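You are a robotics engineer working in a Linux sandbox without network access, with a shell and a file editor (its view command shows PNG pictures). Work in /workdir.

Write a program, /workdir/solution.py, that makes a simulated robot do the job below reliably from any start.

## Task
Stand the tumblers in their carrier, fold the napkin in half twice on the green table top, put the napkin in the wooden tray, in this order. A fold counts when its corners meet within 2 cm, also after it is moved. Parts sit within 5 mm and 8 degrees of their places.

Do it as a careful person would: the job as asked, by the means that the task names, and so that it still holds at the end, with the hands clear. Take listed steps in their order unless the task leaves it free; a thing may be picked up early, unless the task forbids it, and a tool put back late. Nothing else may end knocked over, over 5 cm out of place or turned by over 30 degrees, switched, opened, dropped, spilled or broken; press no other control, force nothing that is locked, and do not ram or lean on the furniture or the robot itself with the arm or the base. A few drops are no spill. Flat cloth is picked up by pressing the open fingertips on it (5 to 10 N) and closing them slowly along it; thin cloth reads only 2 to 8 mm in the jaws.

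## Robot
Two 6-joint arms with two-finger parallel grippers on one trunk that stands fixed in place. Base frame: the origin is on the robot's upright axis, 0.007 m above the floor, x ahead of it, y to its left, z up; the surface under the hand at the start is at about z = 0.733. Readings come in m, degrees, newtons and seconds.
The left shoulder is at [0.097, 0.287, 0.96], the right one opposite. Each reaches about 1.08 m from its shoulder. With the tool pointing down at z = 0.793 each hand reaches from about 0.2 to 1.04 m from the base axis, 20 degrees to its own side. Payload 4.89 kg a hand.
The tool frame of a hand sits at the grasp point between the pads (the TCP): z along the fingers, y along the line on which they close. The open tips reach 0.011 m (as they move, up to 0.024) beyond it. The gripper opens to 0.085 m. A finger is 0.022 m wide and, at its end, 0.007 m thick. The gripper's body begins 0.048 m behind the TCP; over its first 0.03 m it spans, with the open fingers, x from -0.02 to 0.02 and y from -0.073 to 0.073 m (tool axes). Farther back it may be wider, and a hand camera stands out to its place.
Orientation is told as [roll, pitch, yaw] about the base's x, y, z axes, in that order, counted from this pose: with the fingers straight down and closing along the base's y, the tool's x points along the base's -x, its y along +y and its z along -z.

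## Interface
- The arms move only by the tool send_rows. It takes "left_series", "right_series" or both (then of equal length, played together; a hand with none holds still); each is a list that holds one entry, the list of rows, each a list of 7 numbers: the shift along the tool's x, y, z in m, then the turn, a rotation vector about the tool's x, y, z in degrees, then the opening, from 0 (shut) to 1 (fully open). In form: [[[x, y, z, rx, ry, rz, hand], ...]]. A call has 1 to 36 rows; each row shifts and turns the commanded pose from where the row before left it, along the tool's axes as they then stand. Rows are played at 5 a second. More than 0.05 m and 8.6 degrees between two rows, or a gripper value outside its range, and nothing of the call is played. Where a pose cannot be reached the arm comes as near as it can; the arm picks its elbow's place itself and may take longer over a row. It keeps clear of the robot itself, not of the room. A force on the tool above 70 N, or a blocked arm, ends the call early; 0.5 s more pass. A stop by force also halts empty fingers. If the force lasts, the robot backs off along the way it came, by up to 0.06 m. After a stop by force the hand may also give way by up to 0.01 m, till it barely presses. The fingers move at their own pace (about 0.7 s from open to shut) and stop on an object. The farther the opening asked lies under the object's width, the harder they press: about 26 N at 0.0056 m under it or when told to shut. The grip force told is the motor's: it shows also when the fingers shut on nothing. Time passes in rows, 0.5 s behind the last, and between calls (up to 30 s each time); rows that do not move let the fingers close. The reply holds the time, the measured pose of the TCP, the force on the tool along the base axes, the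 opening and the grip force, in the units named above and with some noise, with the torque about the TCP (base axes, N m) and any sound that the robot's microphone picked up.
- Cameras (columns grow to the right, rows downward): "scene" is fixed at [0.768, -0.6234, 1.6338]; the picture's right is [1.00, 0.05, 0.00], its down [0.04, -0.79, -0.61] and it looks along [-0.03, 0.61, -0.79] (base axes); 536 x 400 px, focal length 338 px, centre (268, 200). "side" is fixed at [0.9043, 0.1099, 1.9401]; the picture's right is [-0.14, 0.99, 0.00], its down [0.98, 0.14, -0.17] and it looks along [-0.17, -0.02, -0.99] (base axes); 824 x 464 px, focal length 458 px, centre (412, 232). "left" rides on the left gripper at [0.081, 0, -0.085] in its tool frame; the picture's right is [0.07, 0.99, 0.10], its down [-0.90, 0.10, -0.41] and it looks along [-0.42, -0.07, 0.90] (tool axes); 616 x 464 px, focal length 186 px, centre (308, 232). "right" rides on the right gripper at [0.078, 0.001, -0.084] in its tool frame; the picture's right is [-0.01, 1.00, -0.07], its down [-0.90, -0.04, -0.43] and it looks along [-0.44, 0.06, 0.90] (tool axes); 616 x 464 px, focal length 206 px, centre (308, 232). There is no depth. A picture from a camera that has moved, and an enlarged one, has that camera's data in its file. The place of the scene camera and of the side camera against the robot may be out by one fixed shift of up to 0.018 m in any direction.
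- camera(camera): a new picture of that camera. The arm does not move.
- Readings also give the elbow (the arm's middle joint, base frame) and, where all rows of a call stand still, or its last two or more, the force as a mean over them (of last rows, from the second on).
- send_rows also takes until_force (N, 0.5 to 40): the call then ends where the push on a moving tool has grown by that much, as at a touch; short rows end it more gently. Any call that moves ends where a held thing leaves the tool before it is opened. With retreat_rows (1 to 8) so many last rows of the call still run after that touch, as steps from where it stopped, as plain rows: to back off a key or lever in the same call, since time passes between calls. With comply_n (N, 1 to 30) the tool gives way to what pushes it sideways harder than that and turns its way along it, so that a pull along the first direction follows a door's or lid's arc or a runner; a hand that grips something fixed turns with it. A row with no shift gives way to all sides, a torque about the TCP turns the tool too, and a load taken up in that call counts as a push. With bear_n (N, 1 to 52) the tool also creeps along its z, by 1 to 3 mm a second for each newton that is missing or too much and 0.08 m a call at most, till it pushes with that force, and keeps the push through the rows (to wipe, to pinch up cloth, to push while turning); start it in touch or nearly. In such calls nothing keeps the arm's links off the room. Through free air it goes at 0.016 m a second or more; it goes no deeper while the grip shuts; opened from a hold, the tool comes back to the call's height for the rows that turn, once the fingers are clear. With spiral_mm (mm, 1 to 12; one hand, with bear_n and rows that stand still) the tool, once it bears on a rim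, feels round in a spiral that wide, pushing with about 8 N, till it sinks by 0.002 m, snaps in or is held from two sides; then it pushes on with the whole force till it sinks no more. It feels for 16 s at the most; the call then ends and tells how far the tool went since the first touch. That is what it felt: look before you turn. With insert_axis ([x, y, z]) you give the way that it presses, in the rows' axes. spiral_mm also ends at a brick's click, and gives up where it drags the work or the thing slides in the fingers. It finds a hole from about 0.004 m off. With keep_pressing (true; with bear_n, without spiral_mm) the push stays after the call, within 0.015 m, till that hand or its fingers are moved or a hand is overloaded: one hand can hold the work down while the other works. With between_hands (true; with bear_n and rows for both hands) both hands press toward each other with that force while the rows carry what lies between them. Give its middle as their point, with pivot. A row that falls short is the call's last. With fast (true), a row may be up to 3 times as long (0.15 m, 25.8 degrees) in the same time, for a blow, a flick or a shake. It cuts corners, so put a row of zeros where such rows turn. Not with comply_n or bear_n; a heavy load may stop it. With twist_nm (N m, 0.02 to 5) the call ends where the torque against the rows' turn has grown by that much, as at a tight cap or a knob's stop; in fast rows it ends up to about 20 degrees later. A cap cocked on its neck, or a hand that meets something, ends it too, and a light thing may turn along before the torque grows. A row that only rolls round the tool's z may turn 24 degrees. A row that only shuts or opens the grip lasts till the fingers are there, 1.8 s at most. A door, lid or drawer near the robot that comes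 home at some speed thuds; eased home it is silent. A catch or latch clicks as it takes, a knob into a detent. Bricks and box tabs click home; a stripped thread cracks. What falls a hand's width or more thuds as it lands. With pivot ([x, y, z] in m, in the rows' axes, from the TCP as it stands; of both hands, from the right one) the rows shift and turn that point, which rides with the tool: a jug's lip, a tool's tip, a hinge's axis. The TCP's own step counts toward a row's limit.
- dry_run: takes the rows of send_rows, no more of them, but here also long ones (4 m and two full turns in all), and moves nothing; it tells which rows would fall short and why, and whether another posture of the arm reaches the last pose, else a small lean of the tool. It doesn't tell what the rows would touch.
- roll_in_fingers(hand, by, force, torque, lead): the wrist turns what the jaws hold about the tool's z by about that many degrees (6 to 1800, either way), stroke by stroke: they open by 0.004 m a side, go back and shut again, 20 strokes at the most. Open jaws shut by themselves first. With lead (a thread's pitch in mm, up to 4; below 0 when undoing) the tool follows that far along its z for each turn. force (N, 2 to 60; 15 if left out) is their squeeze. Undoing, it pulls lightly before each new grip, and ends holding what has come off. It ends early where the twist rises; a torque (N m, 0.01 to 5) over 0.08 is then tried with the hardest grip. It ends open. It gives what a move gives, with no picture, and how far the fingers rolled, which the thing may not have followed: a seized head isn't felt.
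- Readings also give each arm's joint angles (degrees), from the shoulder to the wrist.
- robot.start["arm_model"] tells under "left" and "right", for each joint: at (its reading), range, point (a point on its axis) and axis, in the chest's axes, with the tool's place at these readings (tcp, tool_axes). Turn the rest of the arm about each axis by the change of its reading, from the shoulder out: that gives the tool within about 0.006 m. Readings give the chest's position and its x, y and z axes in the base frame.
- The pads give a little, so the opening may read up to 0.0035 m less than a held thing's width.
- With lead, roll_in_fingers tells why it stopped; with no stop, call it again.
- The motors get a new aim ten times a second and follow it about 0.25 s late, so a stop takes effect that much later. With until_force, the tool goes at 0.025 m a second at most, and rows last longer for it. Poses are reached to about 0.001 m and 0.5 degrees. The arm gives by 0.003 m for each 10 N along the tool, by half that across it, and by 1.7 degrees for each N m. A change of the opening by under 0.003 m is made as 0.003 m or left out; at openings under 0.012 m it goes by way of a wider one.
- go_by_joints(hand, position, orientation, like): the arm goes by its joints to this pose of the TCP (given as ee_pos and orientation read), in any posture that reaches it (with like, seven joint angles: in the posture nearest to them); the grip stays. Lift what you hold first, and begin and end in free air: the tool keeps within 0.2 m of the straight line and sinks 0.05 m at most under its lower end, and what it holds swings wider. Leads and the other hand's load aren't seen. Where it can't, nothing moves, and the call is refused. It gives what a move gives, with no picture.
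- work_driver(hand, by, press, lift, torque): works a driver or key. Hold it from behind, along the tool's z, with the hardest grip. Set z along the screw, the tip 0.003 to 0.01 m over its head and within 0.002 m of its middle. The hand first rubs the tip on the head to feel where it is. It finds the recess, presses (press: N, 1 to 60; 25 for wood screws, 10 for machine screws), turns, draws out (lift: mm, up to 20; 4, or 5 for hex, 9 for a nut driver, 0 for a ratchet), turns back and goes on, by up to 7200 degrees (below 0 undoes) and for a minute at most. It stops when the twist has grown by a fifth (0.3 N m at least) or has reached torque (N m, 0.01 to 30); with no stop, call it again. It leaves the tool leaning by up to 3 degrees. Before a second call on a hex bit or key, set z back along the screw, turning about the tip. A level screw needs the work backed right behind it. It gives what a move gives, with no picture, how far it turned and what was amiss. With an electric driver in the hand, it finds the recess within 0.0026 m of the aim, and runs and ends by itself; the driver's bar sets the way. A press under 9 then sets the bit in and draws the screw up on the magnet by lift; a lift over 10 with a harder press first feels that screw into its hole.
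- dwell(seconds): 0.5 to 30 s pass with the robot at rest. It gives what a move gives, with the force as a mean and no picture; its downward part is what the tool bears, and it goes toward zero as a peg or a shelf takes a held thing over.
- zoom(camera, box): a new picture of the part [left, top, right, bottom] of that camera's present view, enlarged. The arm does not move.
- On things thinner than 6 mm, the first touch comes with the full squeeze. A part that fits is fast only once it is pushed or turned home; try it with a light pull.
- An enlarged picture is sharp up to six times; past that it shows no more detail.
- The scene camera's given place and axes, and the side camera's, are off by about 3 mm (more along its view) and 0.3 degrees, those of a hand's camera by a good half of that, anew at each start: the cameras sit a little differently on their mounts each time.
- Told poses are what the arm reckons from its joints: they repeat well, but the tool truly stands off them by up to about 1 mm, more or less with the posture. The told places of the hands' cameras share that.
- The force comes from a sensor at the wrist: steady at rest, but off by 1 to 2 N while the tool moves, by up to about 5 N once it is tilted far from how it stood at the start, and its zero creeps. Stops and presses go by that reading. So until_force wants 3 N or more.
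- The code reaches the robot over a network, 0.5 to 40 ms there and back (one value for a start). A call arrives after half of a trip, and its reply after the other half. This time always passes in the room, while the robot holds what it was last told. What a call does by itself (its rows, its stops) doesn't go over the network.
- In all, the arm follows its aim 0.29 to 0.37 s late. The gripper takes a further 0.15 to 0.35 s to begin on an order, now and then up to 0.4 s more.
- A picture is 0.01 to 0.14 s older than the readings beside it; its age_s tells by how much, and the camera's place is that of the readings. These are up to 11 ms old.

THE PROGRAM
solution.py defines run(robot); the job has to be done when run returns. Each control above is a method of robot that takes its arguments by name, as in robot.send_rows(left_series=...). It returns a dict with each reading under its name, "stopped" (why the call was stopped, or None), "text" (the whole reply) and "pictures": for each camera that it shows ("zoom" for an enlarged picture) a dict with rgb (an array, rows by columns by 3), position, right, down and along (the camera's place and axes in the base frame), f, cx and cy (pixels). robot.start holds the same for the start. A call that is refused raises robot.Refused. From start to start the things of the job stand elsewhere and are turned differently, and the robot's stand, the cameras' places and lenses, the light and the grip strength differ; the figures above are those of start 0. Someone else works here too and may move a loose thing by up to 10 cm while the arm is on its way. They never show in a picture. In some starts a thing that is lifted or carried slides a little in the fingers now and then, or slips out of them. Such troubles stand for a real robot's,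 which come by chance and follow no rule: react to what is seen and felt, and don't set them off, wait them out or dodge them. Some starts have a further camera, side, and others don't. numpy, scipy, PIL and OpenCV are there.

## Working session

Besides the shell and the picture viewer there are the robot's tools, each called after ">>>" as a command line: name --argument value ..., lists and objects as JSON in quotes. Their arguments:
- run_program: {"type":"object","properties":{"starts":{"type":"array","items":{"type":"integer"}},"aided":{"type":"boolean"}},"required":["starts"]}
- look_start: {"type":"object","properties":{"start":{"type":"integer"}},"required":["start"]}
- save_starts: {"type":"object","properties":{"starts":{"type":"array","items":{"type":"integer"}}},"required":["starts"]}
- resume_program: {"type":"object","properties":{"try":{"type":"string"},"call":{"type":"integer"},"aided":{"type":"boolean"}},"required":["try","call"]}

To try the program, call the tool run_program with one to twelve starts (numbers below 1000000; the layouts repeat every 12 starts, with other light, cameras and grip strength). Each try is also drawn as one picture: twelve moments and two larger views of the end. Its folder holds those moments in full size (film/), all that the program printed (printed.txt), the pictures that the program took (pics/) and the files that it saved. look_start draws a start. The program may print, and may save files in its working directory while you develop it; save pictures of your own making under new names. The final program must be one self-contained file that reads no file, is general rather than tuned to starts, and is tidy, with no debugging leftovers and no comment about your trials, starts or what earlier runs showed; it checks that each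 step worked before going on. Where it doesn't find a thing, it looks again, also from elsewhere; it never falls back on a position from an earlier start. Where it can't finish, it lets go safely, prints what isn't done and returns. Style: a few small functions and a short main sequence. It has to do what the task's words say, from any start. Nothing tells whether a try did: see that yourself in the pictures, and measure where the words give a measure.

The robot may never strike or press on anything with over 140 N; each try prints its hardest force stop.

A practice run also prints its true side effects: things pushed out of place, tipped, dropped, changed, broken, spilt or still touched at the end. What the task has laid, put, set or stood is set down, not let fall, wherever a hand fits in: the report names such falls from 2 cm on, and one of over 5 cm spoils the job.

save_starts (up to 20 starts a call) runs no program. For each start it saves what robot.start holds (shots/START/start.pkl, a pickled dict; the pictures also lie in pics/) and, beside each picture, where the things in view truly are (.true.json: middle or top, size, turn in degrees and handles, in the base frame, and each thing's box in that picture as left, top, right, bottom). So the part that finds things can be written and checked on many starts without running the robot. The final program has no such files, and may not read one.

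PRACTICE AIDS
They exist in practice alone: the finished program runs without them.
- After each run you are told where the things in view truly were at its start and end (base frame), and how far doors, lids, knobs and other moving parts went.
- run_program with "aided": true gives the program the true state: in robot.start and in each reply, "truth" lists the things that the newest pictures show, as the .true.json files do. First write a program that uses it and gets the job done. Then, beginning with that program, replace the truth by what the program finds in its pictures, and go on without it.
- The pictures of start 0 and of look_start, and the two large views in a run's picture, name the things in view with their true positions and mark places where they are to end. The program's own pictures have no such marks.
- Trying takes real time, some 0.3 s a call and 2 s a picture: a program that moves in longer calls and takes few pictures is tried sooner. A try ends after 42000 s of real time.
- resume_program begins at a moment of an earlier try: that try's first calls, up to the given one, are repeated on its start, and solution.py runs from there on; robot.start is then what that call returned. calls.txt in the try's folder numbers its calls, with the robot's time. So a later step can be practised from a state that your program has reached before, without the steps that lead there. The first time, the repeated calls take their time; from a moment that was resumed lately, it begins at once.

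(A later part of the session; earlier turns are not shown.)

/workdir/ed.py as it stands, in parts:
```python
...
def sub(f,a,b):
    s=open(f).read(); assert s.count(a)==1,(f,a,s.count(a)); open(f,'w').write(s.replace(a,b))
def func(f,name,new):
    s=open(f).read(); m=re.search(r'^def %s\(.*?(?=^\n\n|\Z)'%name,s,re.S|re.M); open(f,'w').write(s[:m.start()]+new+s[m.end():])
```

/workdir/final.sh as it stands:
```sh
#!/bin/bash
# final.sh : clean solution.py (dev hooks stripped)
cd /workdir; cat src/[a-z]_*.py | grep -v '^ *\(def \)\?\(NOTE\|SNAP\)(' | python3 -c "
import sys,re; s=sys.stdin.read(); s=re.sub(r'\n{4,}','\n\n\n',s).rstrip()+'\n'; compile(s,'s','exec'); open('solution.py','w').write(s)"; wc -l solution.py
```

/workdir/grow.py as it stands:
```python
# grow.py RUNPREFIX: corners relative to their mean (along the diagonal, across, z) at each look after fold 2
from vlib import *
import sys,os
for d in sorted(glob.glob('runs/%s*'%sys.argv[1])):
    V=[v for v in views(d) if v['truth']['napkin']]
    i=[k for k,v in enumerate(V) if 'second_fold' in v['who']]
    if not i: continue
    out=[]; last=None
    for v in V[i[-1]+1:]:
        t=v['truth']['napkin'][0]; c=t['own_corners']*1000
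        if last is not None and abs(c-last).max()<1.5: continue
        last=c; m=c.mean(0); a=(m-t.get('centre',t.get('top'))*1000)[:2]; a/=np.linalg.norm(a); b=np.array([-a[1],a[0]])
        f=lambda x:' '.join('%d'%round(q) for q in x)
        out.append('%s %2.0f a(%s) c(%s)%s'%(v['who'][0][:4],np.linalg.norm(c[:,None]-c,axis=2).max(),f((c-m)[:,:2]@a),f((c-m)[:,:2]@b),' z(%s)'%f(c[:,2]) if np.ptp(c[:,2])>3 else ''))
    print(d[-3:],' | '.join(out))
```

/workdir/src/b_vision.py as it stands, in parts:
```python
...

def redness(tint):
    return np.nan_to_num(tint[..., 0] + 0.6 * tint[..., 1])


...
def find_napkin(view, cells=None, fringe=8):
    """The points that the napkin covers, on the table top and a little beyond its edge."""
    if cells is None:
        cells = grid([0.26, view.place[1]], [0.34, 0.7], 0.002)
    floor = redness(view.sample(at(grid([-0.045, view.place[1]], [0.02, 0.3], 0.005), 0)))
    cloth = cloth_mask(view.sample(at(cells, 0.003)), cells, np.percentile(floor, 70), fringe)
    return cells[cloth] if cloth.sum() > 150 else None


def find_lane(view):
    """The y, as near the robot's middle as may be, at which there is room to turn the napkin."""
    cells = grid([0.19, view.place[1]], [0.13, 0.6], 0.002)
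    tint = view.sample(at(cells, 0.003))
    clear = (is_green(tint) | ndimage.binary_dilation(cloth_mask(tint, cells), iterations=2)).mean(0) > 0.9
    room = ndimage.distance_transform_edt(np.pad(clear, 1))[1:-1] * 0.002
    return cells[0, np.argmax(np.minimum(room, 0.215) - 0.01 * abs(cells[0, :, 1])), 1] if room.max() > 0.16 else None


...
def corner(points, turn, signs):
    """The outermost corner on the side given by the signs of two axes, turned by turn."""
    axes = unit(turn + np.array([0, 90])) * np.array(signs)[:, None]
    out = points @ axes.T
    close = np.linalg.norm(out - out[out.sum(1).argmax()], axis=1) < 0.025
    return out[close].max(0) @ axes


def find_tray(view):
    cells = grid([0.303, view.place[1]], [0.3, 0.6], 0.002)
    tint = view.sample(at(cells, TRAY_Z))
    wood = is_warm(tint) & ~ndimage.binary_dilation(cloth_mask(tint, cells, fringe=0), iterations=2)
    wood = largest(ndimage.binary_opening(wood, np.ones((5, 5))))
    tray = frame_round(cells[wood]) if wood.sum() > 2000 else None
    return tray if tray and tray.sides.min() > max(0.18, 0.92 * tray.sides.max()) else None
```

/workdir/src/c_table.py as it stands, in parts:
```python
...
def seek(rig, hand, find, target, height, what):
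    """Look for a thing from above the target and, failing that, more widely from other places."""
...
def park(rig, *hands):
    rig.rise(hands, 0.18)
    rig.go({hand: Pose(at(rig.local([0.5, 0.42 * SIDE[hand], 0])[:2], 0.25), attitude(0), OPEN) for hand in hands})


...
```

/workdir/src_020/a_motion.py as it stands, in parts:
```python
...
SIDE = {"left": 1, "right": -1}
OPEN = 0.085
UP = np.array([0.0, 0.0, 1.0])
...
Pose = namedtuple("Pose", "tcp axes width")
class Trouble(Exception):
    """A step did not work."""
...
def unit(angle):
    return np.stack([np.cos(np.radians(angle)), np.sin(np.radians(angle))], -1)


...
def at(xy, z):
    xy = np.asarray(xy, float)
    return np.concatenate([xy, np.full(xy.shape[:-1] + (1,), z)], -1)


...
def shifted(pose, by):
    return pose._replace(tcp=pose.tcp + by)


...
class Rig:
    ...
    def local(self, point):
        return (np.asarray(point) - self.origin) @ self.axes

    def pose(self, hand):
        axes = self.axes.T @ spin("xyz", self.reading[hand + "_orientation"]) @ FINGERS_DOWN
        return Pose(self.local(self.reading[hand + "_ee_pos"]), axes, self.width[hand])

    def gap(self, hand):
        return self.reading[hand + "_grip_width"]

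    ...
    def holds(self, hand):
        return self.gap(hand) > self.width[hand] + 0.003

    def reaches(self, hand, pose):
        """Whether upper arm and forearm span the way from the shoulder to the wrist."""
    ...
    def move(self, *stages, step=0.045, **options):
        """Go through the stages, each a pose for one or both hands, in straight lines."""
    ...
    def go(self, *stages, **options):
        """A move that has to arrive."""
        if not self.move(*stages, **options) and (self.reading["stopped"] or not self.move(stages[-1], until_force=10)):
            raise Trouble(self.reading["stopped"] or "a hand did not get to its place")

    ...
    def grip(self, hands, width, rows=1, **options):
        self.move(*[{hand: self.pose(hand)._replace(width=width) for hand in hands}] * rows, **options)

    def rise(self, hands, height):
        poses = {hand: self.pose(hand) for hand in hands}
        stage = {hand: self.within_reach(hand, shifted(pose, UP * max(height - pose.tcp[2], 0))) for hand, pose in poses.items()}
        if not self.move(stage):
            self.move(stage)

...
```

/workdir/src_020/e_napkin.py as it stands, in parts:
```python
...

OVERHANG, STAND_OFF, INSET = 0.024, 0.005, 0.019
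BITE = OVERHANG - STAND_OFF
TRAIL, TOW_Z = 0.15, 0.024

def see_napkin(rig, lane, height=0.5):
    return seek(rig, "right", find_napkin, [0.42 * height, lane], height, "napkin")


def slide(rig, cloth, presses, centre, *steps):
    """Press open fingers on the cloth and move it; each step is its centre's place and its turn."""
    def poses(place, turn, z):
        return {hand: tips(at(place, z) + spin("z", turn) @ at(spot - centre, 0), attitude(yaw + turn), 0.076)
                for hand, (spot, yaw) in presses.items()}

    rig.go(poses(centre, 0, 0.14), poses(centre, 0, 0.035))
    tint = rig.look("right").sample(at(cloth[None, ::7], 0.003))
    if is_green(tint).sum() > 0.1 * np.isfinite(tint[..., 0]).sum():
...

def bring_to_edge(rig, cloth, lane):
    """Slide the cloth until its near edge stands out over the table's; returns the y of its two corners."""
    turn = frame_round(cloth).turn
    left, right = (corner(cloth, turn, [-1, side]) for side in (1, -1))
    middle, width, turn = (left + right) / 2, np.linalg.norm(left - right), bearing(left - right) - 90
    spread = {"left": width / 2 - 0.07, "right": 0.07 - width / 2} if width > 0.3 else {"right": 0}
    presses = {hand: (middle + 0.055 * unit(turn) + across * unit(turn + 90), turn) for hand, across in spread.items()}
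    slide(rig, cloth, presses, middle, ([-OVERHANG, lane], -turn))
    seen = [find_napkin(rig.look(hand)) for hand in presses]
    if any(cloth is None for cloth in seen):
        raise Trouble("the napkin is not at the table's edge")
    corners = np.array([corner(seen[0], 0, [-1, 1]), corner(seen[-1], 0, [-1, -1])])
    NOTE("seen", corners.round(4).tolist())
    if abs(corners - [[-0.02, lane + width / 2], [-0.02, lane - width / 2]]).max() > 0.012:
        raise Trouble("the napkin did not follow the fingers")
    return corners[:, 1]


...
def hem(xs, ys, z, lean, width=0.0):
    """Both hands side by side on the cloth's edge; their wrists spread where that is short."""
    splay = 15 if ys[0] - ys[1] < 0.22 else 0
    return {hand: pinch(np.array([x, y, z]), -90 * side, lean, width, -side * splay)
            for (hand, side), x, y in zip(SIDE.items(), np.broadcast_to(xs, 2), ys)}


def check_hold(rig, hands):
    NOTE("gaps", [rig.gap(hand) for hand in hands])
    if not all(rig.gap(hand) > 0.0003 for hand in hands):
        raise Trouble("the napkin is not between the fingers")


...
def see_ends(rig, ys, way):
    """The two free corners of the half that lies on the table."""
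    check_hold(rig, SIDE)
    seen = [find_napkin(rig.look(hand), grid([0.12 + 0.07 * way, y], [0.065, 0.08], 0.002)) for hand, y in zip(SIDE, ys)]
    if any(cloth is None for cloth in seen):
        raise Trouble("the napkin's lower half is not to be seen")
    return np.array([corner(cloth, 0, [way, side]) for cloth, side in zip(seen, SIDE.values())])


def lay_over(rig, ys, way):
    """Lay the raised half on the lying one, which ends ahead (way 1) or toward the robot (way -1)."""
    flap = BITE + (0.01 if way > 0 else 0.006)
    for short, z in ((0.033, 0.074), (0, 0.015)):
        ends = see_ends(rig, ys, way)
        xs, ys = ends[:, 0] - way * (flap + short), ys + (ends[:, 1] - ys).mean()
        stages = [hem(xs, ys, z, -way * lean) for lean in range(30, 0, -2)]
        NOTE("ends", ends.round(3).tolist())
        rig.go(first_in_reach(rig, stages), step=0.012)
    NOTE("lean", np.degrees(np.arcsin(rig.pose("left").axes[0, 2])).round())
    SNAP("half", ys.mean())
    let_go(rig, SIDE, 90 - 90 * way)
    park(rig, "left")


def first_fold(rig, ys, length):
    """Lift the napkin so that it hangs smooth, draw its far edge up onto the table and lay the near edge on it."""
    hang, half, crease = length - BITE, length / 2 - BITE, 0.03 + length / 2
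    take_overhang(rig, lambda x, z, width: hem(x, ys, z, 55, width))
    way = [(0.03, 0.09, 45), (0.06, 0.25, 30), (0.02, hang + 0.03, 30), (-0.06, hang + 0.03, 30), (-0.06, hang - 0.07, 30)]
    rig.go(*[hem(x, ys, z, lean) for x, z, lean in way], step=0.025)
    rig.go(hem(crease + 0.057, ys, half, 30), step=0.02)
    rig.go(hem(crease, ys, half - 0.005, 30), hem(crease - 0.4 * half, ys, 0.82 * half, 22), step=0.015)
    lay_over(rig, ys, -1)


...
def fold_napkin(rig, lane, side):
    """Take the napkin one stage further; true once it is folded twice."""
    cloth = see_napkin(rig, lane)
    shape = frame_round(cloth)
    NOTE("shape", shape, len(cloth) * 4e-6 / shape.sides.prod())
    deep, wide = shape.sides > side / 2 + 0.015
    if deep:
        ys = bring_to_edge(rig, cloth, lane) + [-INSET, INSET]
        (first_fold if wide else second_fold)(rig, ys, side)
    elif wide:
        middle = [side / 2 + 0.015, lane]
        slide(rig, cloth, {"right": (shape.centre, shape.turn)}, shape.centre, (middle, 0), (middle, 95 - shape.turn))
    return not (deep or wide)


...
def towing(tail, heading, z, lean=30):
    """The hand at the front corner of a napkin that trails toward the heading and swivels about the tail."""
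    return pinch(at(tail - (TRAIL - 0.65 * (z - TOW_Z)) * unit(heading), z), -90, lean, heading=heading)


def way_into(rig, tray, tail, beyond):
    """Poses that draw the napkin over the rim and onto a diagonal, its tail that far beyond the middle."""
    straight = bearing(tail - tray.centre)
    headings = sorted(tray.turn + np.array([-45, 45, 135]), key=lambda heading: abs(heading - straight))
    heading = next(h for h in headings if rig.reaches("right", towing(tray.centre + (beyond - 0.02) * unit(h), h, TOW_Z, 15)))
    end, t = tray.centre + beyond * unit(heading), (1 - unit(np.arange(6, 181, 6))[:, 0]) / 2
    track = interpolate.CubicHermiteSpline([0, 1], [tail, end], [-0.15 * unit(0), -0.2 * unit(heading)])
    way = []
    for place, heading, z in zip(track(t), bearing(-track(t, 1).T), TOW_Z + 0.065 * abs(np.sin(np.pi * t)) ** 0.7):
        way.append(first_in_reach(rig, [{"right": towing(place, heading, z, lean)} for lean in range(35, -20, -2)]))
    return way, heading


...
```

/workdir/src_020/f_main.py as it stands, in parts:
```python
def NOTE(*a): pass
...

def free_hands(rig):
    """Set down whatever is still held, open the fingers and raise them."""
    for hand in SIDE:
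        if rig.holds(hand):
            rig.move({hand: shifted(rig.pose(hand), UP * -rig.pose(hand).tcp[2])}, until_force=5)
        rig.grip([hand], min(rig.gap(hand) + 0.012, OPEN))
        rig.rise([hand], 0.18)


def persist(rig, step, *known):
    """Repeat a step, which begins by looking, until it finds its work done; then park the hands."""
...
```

```bash
cd /workdir && python3 - <<'E'
from ed import *
N='src/e_napkin.py'
sub(N,'''def see_napkin(rig, lane, height=0.5):
    return seek(rig, "right", find_napkin, [0.42 * height, lane], height, "napkin")


''','')
sub(N,'''def bring_to_edge(rig''','''def see_napkin(rig, lane, height=0.5):
    """The napkin's points, once all of it lies on the table."""
    for _ in range(4):
        cloth = seek(rig, "right", find_napkin, [0.42 * height, lane], height, "napkin")
        if cloth[:, 0].min() > 0:
            return cloth
        middle = cloth.mean(0)
        slide(rig, cloth, {"right": (middle * [1.3, 1], 0)}, middle, (middle + [0.06, 0], 0))
    raise Trouble("the napkin hangs over the table's edge")


def bring_to_edge(rig''')
sub(N,'''    if any(cloth is None for cloth in seen):
        raise Trouble("the napkin is not at the table's edge")
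    corners = np.array([corner(seen[0], 0, [-1, 1]), corner(seen[-1], 0, [-1, -1])])
    NOTE("seen", corners.round(4).tolist())
    if abs(corners - [[-0.02, lane + width / 2], [-0.02, lane - width / 2]]).max() > 0.012:
        raise Trouble("the napkin did not follow the fingers")
    return corners[:, 1]
''','''    if any(cloth is None or cloth[:, 0].min() > -OVERHANG / 2 for cloth in seen):
        raise Trouble("the napkin does not stand out over the table's edge")
    brims = [cloth[abs(cloth[:, 0] - 0.017) < 0.013, 1] for cloth in seen]
    ys = np.array([brims[0].max(initial=lane), brims[-1].min(initial=lane)])
    NOTE("seen", ys - lane, width / 2)
    if abs(ys - lane - [width / 2, -width / 2]).max() > 0.018:
        raise Trouble("the napkin did not follow the fingers")
    return ys
''')
sub(N,'returns the y of its two corners','returns the y of its two sides')
sub(N,'''0.024, 0.005, 0.019''','''0.024, 0.005, 0.02''')
sub(N,'''    flap = BITE + (0.01 if way > 0 else 0.006)
    for short, z in ((0.033, 0.074), (0, 0.015)):''','''    for short, z in ((0.04, 0.074), (0.006, 0.015)):''')
sub(N,'way * (flap + short)','way * (BITE + short)')
sub(N,'''    rig.go(hem(crease + 0.057, ys, half, 30), step=0.02)
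    rig.go(hem(crease, ys, half - 0.005, 30), hem(crease - 0.4 * half, ys, 0.82 * half, 22), step=0.015)
''','''    rig.go(hem(crease + 0.057, ys, half, 30), step=0.02)
    rig.go(hem(crease + 0.015, ys, half - 0.005, 30), hem(crease - 0.24 * half, ys, 0.82 * half, 18), step=0.015)
''')
sub(N,'''    deep, wide = shape.sides > side / 2 + 0.015
''','''    if len(cloth) * CELL ** 2 < 0.8 * shape.sides.prod() or shape.sides.min() < side / 2 - 0.03:
        raise Trouble("the napkin lies crumpled")
    deep, wide = shape.sides > side / 2 + 0.015
''')
sub(N,'''    heading = next(h for h in headings if rig.reaches("right", towing(tray.centre + (beyond - 0.02) * unit(h), h, TOW_Z, 15)))
''','''    heading = max(headings, key=lambda h: rig.reaches("right", towing(tray.centre + (beyond - 0.02) * unit(h), h, TOW_Z, 15)))
''')
B='src/b_vision.py'
sub(B,'''def redness(tint):''','''CELL = 0.002


def redness(tint):''')
sub(B,'[0.34, 0.7], 0.002)','[0.34, 0.7], CELL)')
sub(B,'[0.13, 0.6], 0.002)','[0.13, 0.6], CELL)')
sub(B,'[1:-1] * 0.002','[1:-1] * CELL')
sub(B,'[0.3, 0.6], 0.002)','[0.3, 0.6], CELL)')
sub(N,'[0.065, 0.08], 0.002)','[0.065, 0.08], CELL)')
sub(N,'''    if not all(rig.gap(hand) > 0.0003 for hand in hands):''','''    if not all(rig.holds(hand) for hand in hands):''')
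sub('src/a_motion.py','''self.width[hand] + 0.003
''','''self.width[hand] + (0.003 if self.width[hand] else 0.0003)
''')
func('src/f_main.py','free_hands','''def free_hands(rig):
    """Set down on the table whatever is still held, open the fingers and park the hands."""
    held = {hand: rig.pose(hand) for hand in SIDE if rig.holds(hand)}
    if held:
        rig.rise(held, 0.06)
        rig.move({hand: shifted(rig.pose(hand), [max(0.04 - pose.tcp[0], 0), 0, 0]) for hand, pose in held.items()})
        rig.move({hand: shifted(rig.pose(hand), UP * -rig.pose(hand).tcp[2]) for hand in held}, until_force=5)
        rig.grip(held, min(max(map(rig.gap, held)) + 0.02, OPEN), rows=2)
    park(rig, *SIDE)
''')
sub('src/c_table.py','''    rig.go({hand: Pose(at(rig.local([0.5''','''    rig.move({hand: Pose(at(rig.local([0.5''')
E
sed -n '/^def see_ends/,/^def first_fold/p' src/e_napkin.py
```

```text
def see_ends(rig, ys, way):
    """The two free corners of the half that lies on the table."""
    check_hold(rig, SIDE)
    seen = [find_napkin(rig.look(hand), grid([0.12 + 0.07 * way, y], [0.065, 0.08], CELL)) for hand, y in zip(SIDE, ys)]
    if any(cloth is None for cloth in seen):
        raise Trouble("the napkin's lower half is not to be seen")
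    return np.array([corner(cloth, 0, [way, side]) for cloth, side in zip(seen, SIDE.values())])


def lay_over(rig, ys, way):
    """Lay the raised half on the lying one, which ends ahead (way 1) or toward the robot (way -1)."""
    for short, z in ((0.04, 0.074), (0.006, 0.015)):
        ends = see_ends(rig, ys, way)
        xs, ys = ends[:, 0] - way * (BITE + short), ys + (ends[:, 1] - ys).mean()
        stages = [hem(xs, ys, z, -way * lean) for lean in range(30, 0, -2)]
        NOTE("ends", ends.round(3).tolist())
        rig.go(first_in_reach(rig, stages), step=0.012)
    NOTE("lean", np.degrees(np.arcsin(rig.pose("left").axes[0, 2])).round())
    SNAP("half", ys.mean())
    let_go(rig, SIDE, 90 - 90 * way)
    park(rig, "left")


def first_fold(rig, ys, length):
```

```bash
cd /workdir && ./final.sh && python3 -m pyflakes solution.py; grep -n "NOTE\|SNAP" solution.py; tail -50 solution.py
```

```text
950 solution.py
        return True
    slide(rig, cloth, {"right": (square.centre, 0)}, square.centre, (tray.centre, wrap(tray.turn - square.turn, 90)))


# ---------------------------------------------------------------- the job

def free_hands(rig):
    """Set down on the table whatever is still held, open the fingers and park the hands."""
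    held = {hand: rig.pose(hand) for hand in SIDE if rig.holds(hand)}
    if held:
        rig.rise(held, 0.06)
        rig.move({hand: shifted(rig.pose(hand), [max(0.04 - pose.tcp[0], 0), 0, 0]) for hand, pose in held.items()})
        rig.move({hand: shifted(rig.pose(hand), UP * -rig.pose(hand).tcp[2]) for hand in held}, until_force=5)
        rig.grip(held, min(max(map(rig.gap, held)) + 0.02, OPEN), rows=2)
    park(rig, *SIDE)


def persist(rig, step, *known):
    """Repeat a step, which begins by looking, until it finds its work done; then park the hands."""
    failures = 0
    for _ in range(24):
        try:
            if step(rig, *known):
                return park(rig, *SIDE)
            failures = 0
        except (Trouble, rig.robot.Refused) as trouble:
            failures += 1
            if failures == 5:
                raise
            print(f"Looking again, because {trouble}.")
            free_hands(rig)
    raise Trouble("repeated tries did not help")


def run(robot):
    rig, undone = Rig(robot), ["the tumblers", "the folds", "the napkin in the tray"]
    try:
        find_table(rig)
        park(rig, "right")
        persist(rig, stand_tumbler)
        undone.pop(0)
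        lane = seek(rig, "right", find_lane, [0.22, 0], 0.6, "napkin")
        side = frame_round(see_napkin(rig, lane, 0.58)).sides.min()
        persist(rig, fold_napkin, lane, side)
        undone.pop(0)
        persist(rig, turn_corners_near, lane)
        persist(rig, put_in_tray, lane)
    except (Trouble, robot.Refused) as trouble:
        print(f"Not done, because {trouble}: {', '.join(undone)}.")
        free_hands(rig)
python3.13: No module named pyflakes
```

>>> run_program --starts '[204,205,206,207,208,209,210,211]'

```text
start 204: the program ran to its end; ended at 361 s after 242 calls; force stops 0; side effects: none; picture: runs/021_start204/film.png
truly, at the start (base frame, m): tumbler carrier middle [0.947, 0.45, 0.79], turned -45.0 degrees; steel tea tumbler middle [0.661, 0.309, 0.767], turned -81.0 degrees; steel tea tumbler middle [0.639, 0.391, 0.767], turned -85.0 degrees; steel tea tumbler middle [0.693, 0.631, 0.767], turned -56.0 degrees; steel tea tumbler middle [0.759, 0.311, 0.767], turned -90.0 degrees; steel tea tumbler middle [0.645, 0.514, 0.767], turned -174.0 degrees; steel tea tumbler middle [0.777, 0.533, 0.767], turned -83.0 degrees; napkin middle [0.823, 0.071, 0.734], its own corners [[0.645, 0.248, 0.733], [0.644, -0.104, 0.733], [1.001, -0.105, 0.733], [1.002, 0.247, 0.733]], 100% lying open; green table top top [0.938, 0.091, 0.733], turned -90.0 degrees; tea tray top [0.808, -0.297, 0.738], turned -103.0 degrees; wooden tray middle [0.808, -0.297, 0.744], turned -103.0 degrees
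truly, at the end (base frame, m): tumbler carrier middle [0.946, 0.45, 0.79], turned -45.0 degrees; steel tea tumbler middle [0.929, 0.387, 0.771], turned -38.0 degrees; steel tea tumbler middle [0.885, 0.431, 0.771], turned -67.0 degrees; steel tea tumbler middle [0.963, 0.509, 0.771], turned -103.0 degrees; steel tea tumbler middle [0.99, 0.405, 0.771], turned -48.0 degrees; steel tea tumbler middle [0.901, 0.493, 0.771], turned -174.0 degrees; steel tea tumbler middle [1.008, 0.465, 0.771], turned -106.0 degrees; napkin middle [0.809, -0.299, 0.74], its own corners [[0.869, -0.397, 0.74], [0.87, -0.401, 0.739], [0.871, -0.401, 0.738], [0.867, -0.398, 0.743]], 26% lying open; green table top top [0.938, 0.091, 0.733], turned -90.0 degrees; tea tray top [0.808, -0.297, 0.738], turned -103.0 degrees; wooden tray middle [0.808, -0.297, 0.744], turned -103.0 degrees

start 205: the program ran to its end; ended at 375 s after 241 calls; force stops 0; side effects: none; picture: runs/021_start205/film.png
truly, at the start (base frame, m): tumbler carrier middle [0.914, 0.455, 0.805], turned -90.0 degrees; steel tea tumbler middle [0.657, 0.364, 0.783], turned -159.0 degrees; steel tea tumbler middle [0.599, 0.458, 0.783], turned 98.0 degrees; steel tea tumbler middle [0.778, 0.408, 0.783], turned 81.0 degrees; steel tea tumbler middle [0.811, 0.652, 0.783], turned 14.0 degrees; steel tea tumbler middle [0.664, 0.607, 0.783], turned -93.0 degrees; steel tea tumbler middle [0.691, 0.534, 0.783], turned -154.0 degrees; napkin middle [0.855, 0.113, 0.749], its own corners [[0.662, 0.272, 0.749], [0.693, -0.079, 0.749], [1.049, -0.047, 0.749], [1.017, 0.304, 0.749]], 100% lying open; green table top top [0.961, 0.136, 0.748], turned -84.0 degrees; tea tray top [0.843, -0.249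, 0.753], turned -88.0 degrees
truly, at the end (base frame, m): tumbler carrier middle [0.913, 0.455, 0.805], turned -90.0 degrees; steel tea tumbler middle [0.912, 0.391, 0.787], turned -123.0 degrees; steel tea tumbler middle [0.857, 0.422, 0.787], turned 56.0 degrees; steel tea tumbler middle [0.968, 0.489, 0.787], turned -37.0 degrees; steel tea tumbler middle [0.968, 0.424, 0.787], turned 123.0 degrees; steel tea tumbler middle [0.857, 0.488, 0.787], turned -93.0 degrees; steel tea tumbler middle [0.912, 0.518, 0.787], turned -178.0 degrees; napkin middle [0.844, -0.252, 0.756], its own corners [[0.928, -0.332, 0.755], [0.929, -0.33, 0.755], [0.931, -0.332, 0.754], [0.928, -0.333, 0.758]], 26% lying open; green table top top [0.961, 0.136, 0.748], turned -84.0 degrees; tea tray top [0.843, -0.249, 0.753], turned -88.0 degrees

start 206: the program ran to its end; ended at 377 s after 247 calls; force stops 0; side effects: none; picture: runs/021_start206/film.png
truly, at the start (base frame, m): tumbler carrier middle [0.897, 0.402, 0.806], turned 96.0 degrees; steel tea tumbler middle [0.632, 0.297, 0.782], turned 51.0 degrees; steel tea tumbler middle [0.633, 0.41, 0.782], turned -87.0 degrees; steel tea tumbler middle [0.596, 0.617, 0.782], turned -85.0 degrees; steel tea tumbler middle [0.712, 0.308, 0.782], turned 178.0 degrees; steel tea tumbler middle [0.717, 0.458, 0.782], turned -83.0 degrees; steel tea tumbler middle [0.707, 0.575, 0.782], turned 101.0 degrees; napkin middle [0.817, 0.068, 0.747], its own corners [[0.622, 0.226, 0.747], [0.655, -0.125, 0.747], [1.011, -0.091, 0.747], [0.978, 0.26, 0.747]], 100% lying open; green table top top [0.944, 0.088, 0.746], turned -85.0 degrees; tea tray top [0.897, -0.291, 0.751], turned -57.0 degrees
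truly, at the end (base frame, m): tumbler carrier middle [0.897, 0.402, 0.806], turned 96.0 degrees; steel tea tumbler middle [0.903, 0.335, 0.786], turned 94.0 degrees; steel tea tumbler middle [0.841, 0.364, 0.786], turned -87.0 degrees; steel tea tumbler middle [0.835, 0.43, 0.786], turned -1.0 degrees; steel tea tumbler middle [0.951, 0.442, 0.786], turned 77.0 degrees; steel tea tumbler middle [0.957, 0.375, 0.786], turned 31.0 degrees; steel tea tumbler middle [0.889, 0.469, 0.786], turned 59.0 degrees; napkin middle [0.898, -0.294, 0.753], its own corners [[0.87, -0.405, 0.753], [0.873, -0.407, 0.753], [0.874, -0.41, 0.751], [0.871, -0.403, 0.754]], 26% lying open; green table top top [0.944, 0.088, 0.746], turned -85.0 degrees; tea tray top [0.897, -0.291, 0.751], turned -57.0 degrees
Looking again, because the tumbler is no longer where it was.

start 207: the program ran to its end; ended at 391 s after 252 calls; force stops 0; side effects: none; picture: runs/021_start207/film.png
truly, at the start (base frame, m): tumbler carrier middle [0.892, 0.333, 0.792], turned -178.0 degrees; steel tea tumbler middle [0.654, 0.296, 0.77], turned 33.0 degrees; steel tea tumbler middle [0.694, 0.414, 0.77], turned -177.0 degrees; steel tea tumbler middle [0.617, 0.432, 0.77], turned -35.0 degrees; steel tea tumbler middle [0.721, 0.251, 0.77], turned -113.0 degrees; steel tea tumbler middle [0.736, 0.344, 0.77], turned -83.0 degrees; steel tea tumbler middle [0.818, 0.57, 0.77], turned 51.0 degrees; napkin middle [0.802, 0.025, 0.739], its own corners [[0.624, 0.186, 0.736], [0.647, -0.171, 0.739], [0.9, 0.051, 0.738], [0.981, 0.191, 0.736]], 83% lying open; green table top top [0.925, 0.015, 0.736], turned -89.0 degrees; tea tray top [0.859, -0.317, 0.741], turned -82.0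 degrees
truly, at the end (base frame, m): tumbler carrier middle [0.888, 0.337, 0.792], turned -178.0 degrees; steel tea tumbler middle [0.854, 0.39, 0.774], turned 55.0 degrees; steel tea tumbler middle [0.858, 0.283, 0.774], turned -165.0 degrees; steel tea tumbler middle [0.825, 0.334, 0.774], turned -101.0 degrees; steel tea tumbler middle [0.92, 0.285, 0.774], turned -41.0 degrees; steel tea tumbler middle [0.949, 0.34, 0.774], turned -29.0 degrees; steel tea tumbler middle [0.916, 0.393, 0.774], turned -21.0 degrees; napkin middle [0.855, -0.318, 0.744], its own corners [[0.784, -0.411, 0.744], [0.786, -0.415, 0.743], [0.785, -0.415, 0.742], [0.782, -0.407, 0.746]], 26% lying open; green table top top [0.925, 0.015, 0.736], turned -89.0 degrees; tea tray top [0.859, -0.317, 0.741], turned -82.0 degrees; wooden tray middle [0.859, -0.317, 0.747], turned -82.0 degrees
Looking again, because the tumbler is not between the fingers.

start 208: the program ran to its end; ended at 365 s after 241 calls; force stops 0; side effects: none; picture: runs/021_start208/film.png
truly, at the start (base frame, m): tumbler carrier middle [0.889, 0.51, 0.793], turned -154.0 degrees; steel tea tumbler middle [0.633, 0.362, 0.771], turned 144.0 degrees; steel tea tumbler middle [0.612, 0.457, 0.771], turned -107.0 degrees; steel tea tumbler middle [0.6, 0.536, 0.771], turned -78.0 degrees; steel tea tumbler middle [0.736, 0.363, 0.771], turned -72.0 degrees; steel tea tumbler middle [0.691, 0.477, 0.771], turned 61.0 degrees; steel tea tumbler middle [0.727, 0.593, 0.771], turned -2.0 degrees; napkin middle [0.88, 0.134, 0.737], its own corners [[0.688, 0.294, 0.737], [0.717, -0.057, 0.737], [1.073, -0.026, 0.737], [1.043, 0.325, 0.737]], 100% lying open; green table top top [0.941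, 0.15, 0.736], turned -86.0 degrees; tea tray top [0.815, -0.229, 0.741], turned -120.0 degrees
truly, at the end (base frame, m): tumbler carrier middle [0.889, 0.511, 0.793], turned -154.0 degrees; steel tea tumbler middle [0.884, 0.449, 0.775], turned 179.0 degrees; steel tea tumbler middle [0.832, 0.484, 0.775], turned -155.0 degrees; steel tea tumbler middle [0.835, 0.547, 0.775], turned -47.0 degrees; steel tea tumbler middle [0.941, 0.477, 0.775], turned -133.0 degrees; steel tea tumbler middle [0.892, 0.575, 0.775], turned 9.0 degrees; steel tea tumbler middle [0.946, 0.54, 0.775], turned -116.0 degrees; napkin middle [0.817, -0.232, 0.744], its own corners [[0.848, -0.347, 0.743], [0.848, -0.345, 0.742], [0.849, -0.345, 0.741], [0.846, -0.346, 0.746]], 26% lying open; green table top top [0.941, 0.15, 0.736], turned -86.0 degrees; tea tray top [0.815, -0.229, 0.741], turned -120.0 degrees; wooden tray middle [0.815, -0.229, 0.746], turned -120.0 degrees

start 209: the program ran to its end; ended at 360 s after 241 calls; force stops 0; side effects: none; picture: runs/021_start209/film.png
truly, at the start (base frame, m): tumbler carrier middle [0.938, 0.168, 0.794], turned -67.0 degrees; steel tea tumbler middle [0.669, 0.13, 0.772], turned 163.0 degrees; steel tea tumbler middle [0.694, 0.471, 0.772], turned 13.0 degrees; steel tea tumbler middle [0.697, 0.291, 0.772], turned -92.0 degrees; steel tea tumbler middle [0.91, 0.381, 0.772], turned -127.0 degrees; steel tea tumbler middle [0.766, 0.174, 0.772], turned -95.0 degrees; steel tea tumbler middle [0.814, 0.369, 0.772], turned -83.0 degrees; napkin middle [0.791, -0.124, 0.741], its own corners [[0.645, 0.073, 0.739], [0.604, -0.278, 0.739], [0.959, -0.312, 0.746], [0.845, 0.016, 0.742]], 86% lying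 open; green table top top [0.92, -0.137, 0.738], turned -97.0 degrees; tea tray top [0.837, -0.527, 0.743], turned -74.0 degrees
truly, at the end (base frame, m): tumbler carrier middle [0.937, 0.167, 0.794], turned -67.0 degrees; steel tea tumbler middle [0.961, 0.109, 0.776], turned -152.0 degrees; steel tea tumbler middle [0.875, 0.174, 0.776], turned 83.0 degrees; steel tea tumbler middle [0.899, 0.116, 0.776], turned -86.0 degrees; steel tea tumbler middle [0.976, 0.216, 0.776], turned -174.0 degrees; steel tea tumbler middle [0.999, 0.158, 0.776], turned -112.0 degrees; steel tea tumbler middle [0.914, 0.223, 0.776], turned -94.0 degrees; napkin middle [0.838, -0.531, 0.745], its own corners [[0.78, -0.633, 0.745], [0.781, -0.633, 0.744], [0.779, -0.633, 0.744], [0.783, -0.631, 0.746]], 26% lying open; green table top top [0.92, -0.137, 0.738], turned -97.0 degrees; tea tray top [0.837, -0.527, 0.743], turned -74.0 degrees; wooden tray middle [0.837, -0.527, 0.749], turned -74.0 degrees

start 210: the program ran to its end; ended at 422 s after 272 calls; force stops 0; side effects: none; picture: runs/021_start210/film.png
truly, at the start (base frame, m): tumbler carrier middle [0.96, 0.389, 0.8], turned -152.0 degrees; steel tea tumbler middle [0.759, 0.203, 0.775], turned -69.0 degrees; steel tea tumbler middle [0.623, 0.185, 0.775], turned -136.0 degrees; steel tea tumbler middle [0.599, 0.406, 0.775], turned 142.0 degrees; steel tea tumbler middle [0.609, 0.304, 0.775], turned -80.0 degrees; steel tea tumbler middle [0.741, 0.301, 0.775], turned -28.0 degrees; steel tea tumbler middle [0.707, 0.477, 0.775], turned -39.0 degrees; napkin middle [0.836, -0.034, 0.737], its own corners [[0.642, 0.124, 0.737], [0.674, -0.226, 0.737], [1.03, -0.194, 0.737],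 [0.997, 0.157, 0.737]], 99% lying open; green table top top [0.935, -0.022, 0.736], turned -87.0 degrees; tea tray top [0.842, -0.39, 0.741], turned -90.0 degrees
truly, at the end (base frame, m): tumbler carrier middle [0.961, 0.391, 0.8], turned -152.0 degrees; steel tea tumbler middle [0.897, 0.359, 0.779], turned -48.0 degrees; steel tea tumbler middle [0.899, 0.43, 0.779], turned -136.0 degrees; steel tea tumbler middle [0.963, 0.464, 0.779], turned 100.0 degrees; steel tea tumbler middle [0.957, 0.321, 0.779], turned -49.0 degrees; steel tea tumbler middle [1.022, 0.354, 0.779], turned 98.0 degrees; steel tea tumbler middle [1.023, 0.426, 0.779], turned -49.0 degrees; napkin middle [0.844, -0.392, 0.743], its own corners [[0.916, -0.476, 0.743], [0.926, -0.47, 0.742], [0.927, -0.475, 0.741], [0.92, -0.475, 0.744]], 25% lying open; green table top top [0.935, -0.022, 0.736], turned -87.0 degrees; tea tray top [0.842, -0.39, 0.741], turned -90.0 degrees; wooden tray middle [0.842, -0.39, 0.747], turned -90.0 degrees
Looking again, because the tumbler slipped from the fingers.

start 211: the program ran to its end; ended at 373 s after 237 calls; force stops 0; side effects: none; picture: runs/021_start211/film.png
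truly, at the start (base frame, m): tumbler carrier middle [0.942, 0.331, 0.792], turned 148.0 degrees; steel tea tumbler middle [0.672, 0.128, 0.768], turned -131.0 degrees; steel tea tumbler middle [0.719, 0.492, 0.768], turned 36.0 degrees; steel tea tumbler middle [0.669, 0.22, 0.768], turned -150.0 degrees; steel tea tumbler middle [0.791, 0.148, 0.768], turned -135.0 degrees; steel tea tumbler middle [0.737, 0.361, 0.768], turned 99.0 degrees; steel tea tumbler middle [0.926, 0.158, 0.768], turned 81.0 degrees; napkin middle [0.855, -0.132, 0.732], its own corners [[0.686, 0.052, 0.732], [0.668, -0.299, 0.732], [1.025, -0.317, 0.732], [1.042, 0.036, 0.732]], 99% lying open; green table top top [0.953, -0.121, 0.731], turned -93.0 degrees; tea tray top [0.878, -0.514, 0.736], turned -53.0 degrees
truly, at the end (base frame, m): tumbler carrier middle [0.942, 0.331, 0.792], turned 148.0 degrees; steel tea tumbler middle [0.884, 0.368, 0.772], turned -47.0 degrees; steel tea tumbler middle [0.944, 0.398, 0.772], turned 1.0 degrees; steel tea tumbler middle [0.884, 0.298, 0.772], turned -132.0 degrees; steel tea tumbler middle [0.941, 0.264, 0.772], turned -99.0 degrees; steel tea tumbler middle [1.002, 0.363, 0.772], turned -21.0 degrees; steel tea tumbler middle [0.999, 0.295, 0.772], turned 117.0 degrees; napkin middle [0.877, -0.515, 0.74], its own corners [[0.864, -0.63, 0.739], [0.862, -0.632, 0.738], [0.862, -0.632, 0.737], [0.858, -0.628, 0.742]], 26% lying open; green table top top [0.953, -0.121, 0.731], turned -93.0 degrees; tea tray top [0.878, -0.514, 0.736], turned -53.0 degrees
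Looking again, because the tumbler is no longer where it was.
```

```bash
cd /workdir && cp -r src src_021 && cp solution.py solution_021.py && awk 'length>120{print FILENAME":"FNR": "length}' src/*.py | wc -l; awk 'length>120{print FILENAME":"FNR": "$0}' src/*.py; ls runs/021_start207 runs/021_start207/pics | head -80 | tr '\n' ' '
```

```text
11
src/a_motion.py:155:         stage = {hand: self.within_reach(hand, shifted(pose, UP * max(height - pose.tcp[2], 0))) for hand, pose in poses.items()}
src/b_vision.py:115:     plate = contrast(view, lambda t: np.clip(2 * (t[..., 1] - t[..., 0]), 0, 1.6) / 1.6, carrier[:2], PLATE_R * k, PLATE_Z * k, blur)
src/b_vision.py:116:     empty = contrast(view, lambda t: np.where(is_blue(t), -3 * t[..., 2], np.nan), holes(carrier), HOLE_R * k, PLATE_Z * k, blur)
src/b_vision.py:130:     inner, outer = (cv2.fillConvexPoly(np.zeros((2 * reach + 1,) * 2), np.int32(16 * (scale * outline + reach)), 1, shift=4).T
src/b_vision.py:200:     return TeaSet(carrier, free, loose[:len(free)], [tumbler.place for tumbler in tumblers], view) if loose or not free else None
src/c_table.py:36:     rig.go({hand: Pose(np.array([0.02, 0.33 * side, height]) - axes @ CAMERA, axes, OPEN) for hand, side in SIDE.items()})
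src/d_tumblers.py:140:     tumbler = seek(rig, HAND, lambda view: next(iter(find_tumblers(view, k, cells)), None), tumbler.place + [0.03, 0], 0.3, "tumbler")
src/e_napkin.py:102:     return next((stage for stage in stages if all(rig.reaches(hand, shifted(pose, [0.02, 0, 0])) for hand, pose in stage.items())), stages[-1])
src/e_napkin.py:132:     way = [(0.03, 0.09, 45), (0.06, 0.25, 30), (0.02, hang + 0.03, 30), (-0.06, hang + 0.03, 30), (-0.06, hang - 0.07, 30)]
src/e_napkin.py:168:     slide(rig, cloth, {"right": (square.centre, 90)}, square.centre, ([0.14, lane], 0), ([0.14, lane], -138 - square.turn))
src/e_napkin.py:181:     heading = max(headings, key=lambda h: rig.reaches("right", towing(tray.centre + (beyond - 0.02) * unit(h), h, TOW_Z, 15)))
runs/021_start207: calls.txt film film.png pics printed.txt solution.py  runs/021_start207/pics: 000_left.json 000_left.png 000_right.json 000_right.png 000_scene.json 000_scene.png 000_side.json 000_side.png 002_left.json 002_left.png 003_right.json 003_right.png 004_right.json 004_right.png 010_left.json 010_left.png 011_right.json 011_right.png 014_left.json 014_left.png 015_right.json 015_right.png 017_left.json 017_left.png 018_right.json 018_right.png 023_left.json 023_left.png 024_zoom.json 024_zoom.png 027_left.json 027_left.png 035_left.json 035_left.png 042_left.json 042_left.png 043_zoom.json 043_zoom.png 046_left.json 046_left.png 053_left.json 053_left.png 061_left.json 061_left.png 062_zoom.json 062_zoom.png 065_left.json 065_left.png 072_left.json 072_left.png 080_left.json 080_left.png 081_zoom.json 081_zoom.png 084_left.json 084_left.png 092_left.json 092_left.png 093_zoom.json 093_zoom.png 096_left.json 096_left.png 103_left.json 103_left.png 110_left.json 110_left.png 111_zoom.json 111_zoom.png 114_left.json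 114_left.png 121_left.json 
```

View /workdir/runs/021_start207/film.png

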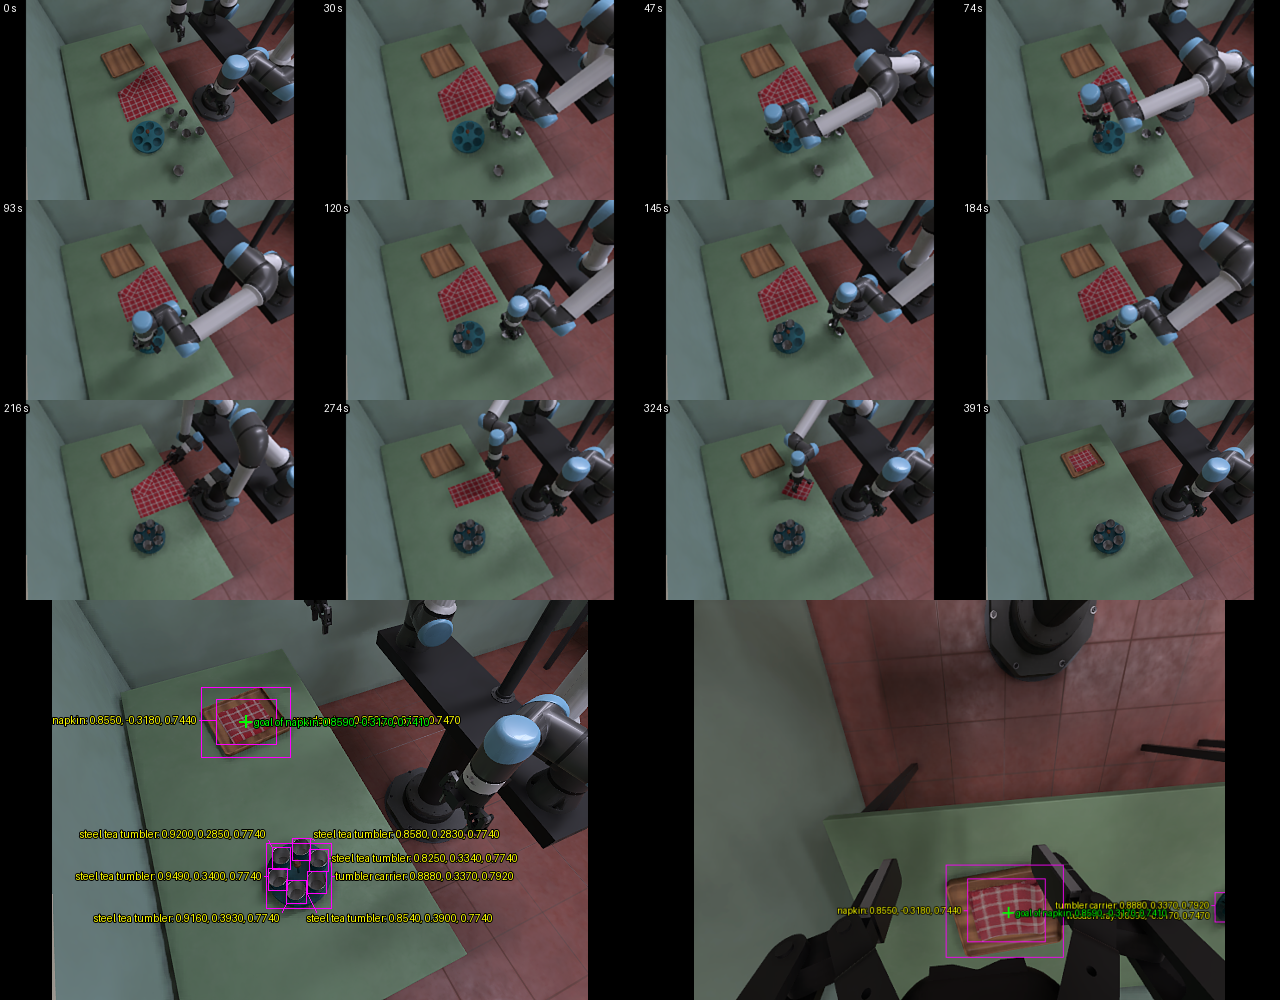

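```bash
cd /workdir && python3 - <<'E'
import cv2,numpy as np
d='/workdir/runs/021_start207/pics/'
ims=[cv2.imread(d+f) for f in ('081_zoom.png','084_left.png','093_zoom.png')]
ims=[cv2.resize(i,(480,360)) for i in ims]
cv2.imwrite('/workdir/v/a.png',np.hstack(ims))
E
```

```text
(no output)
```

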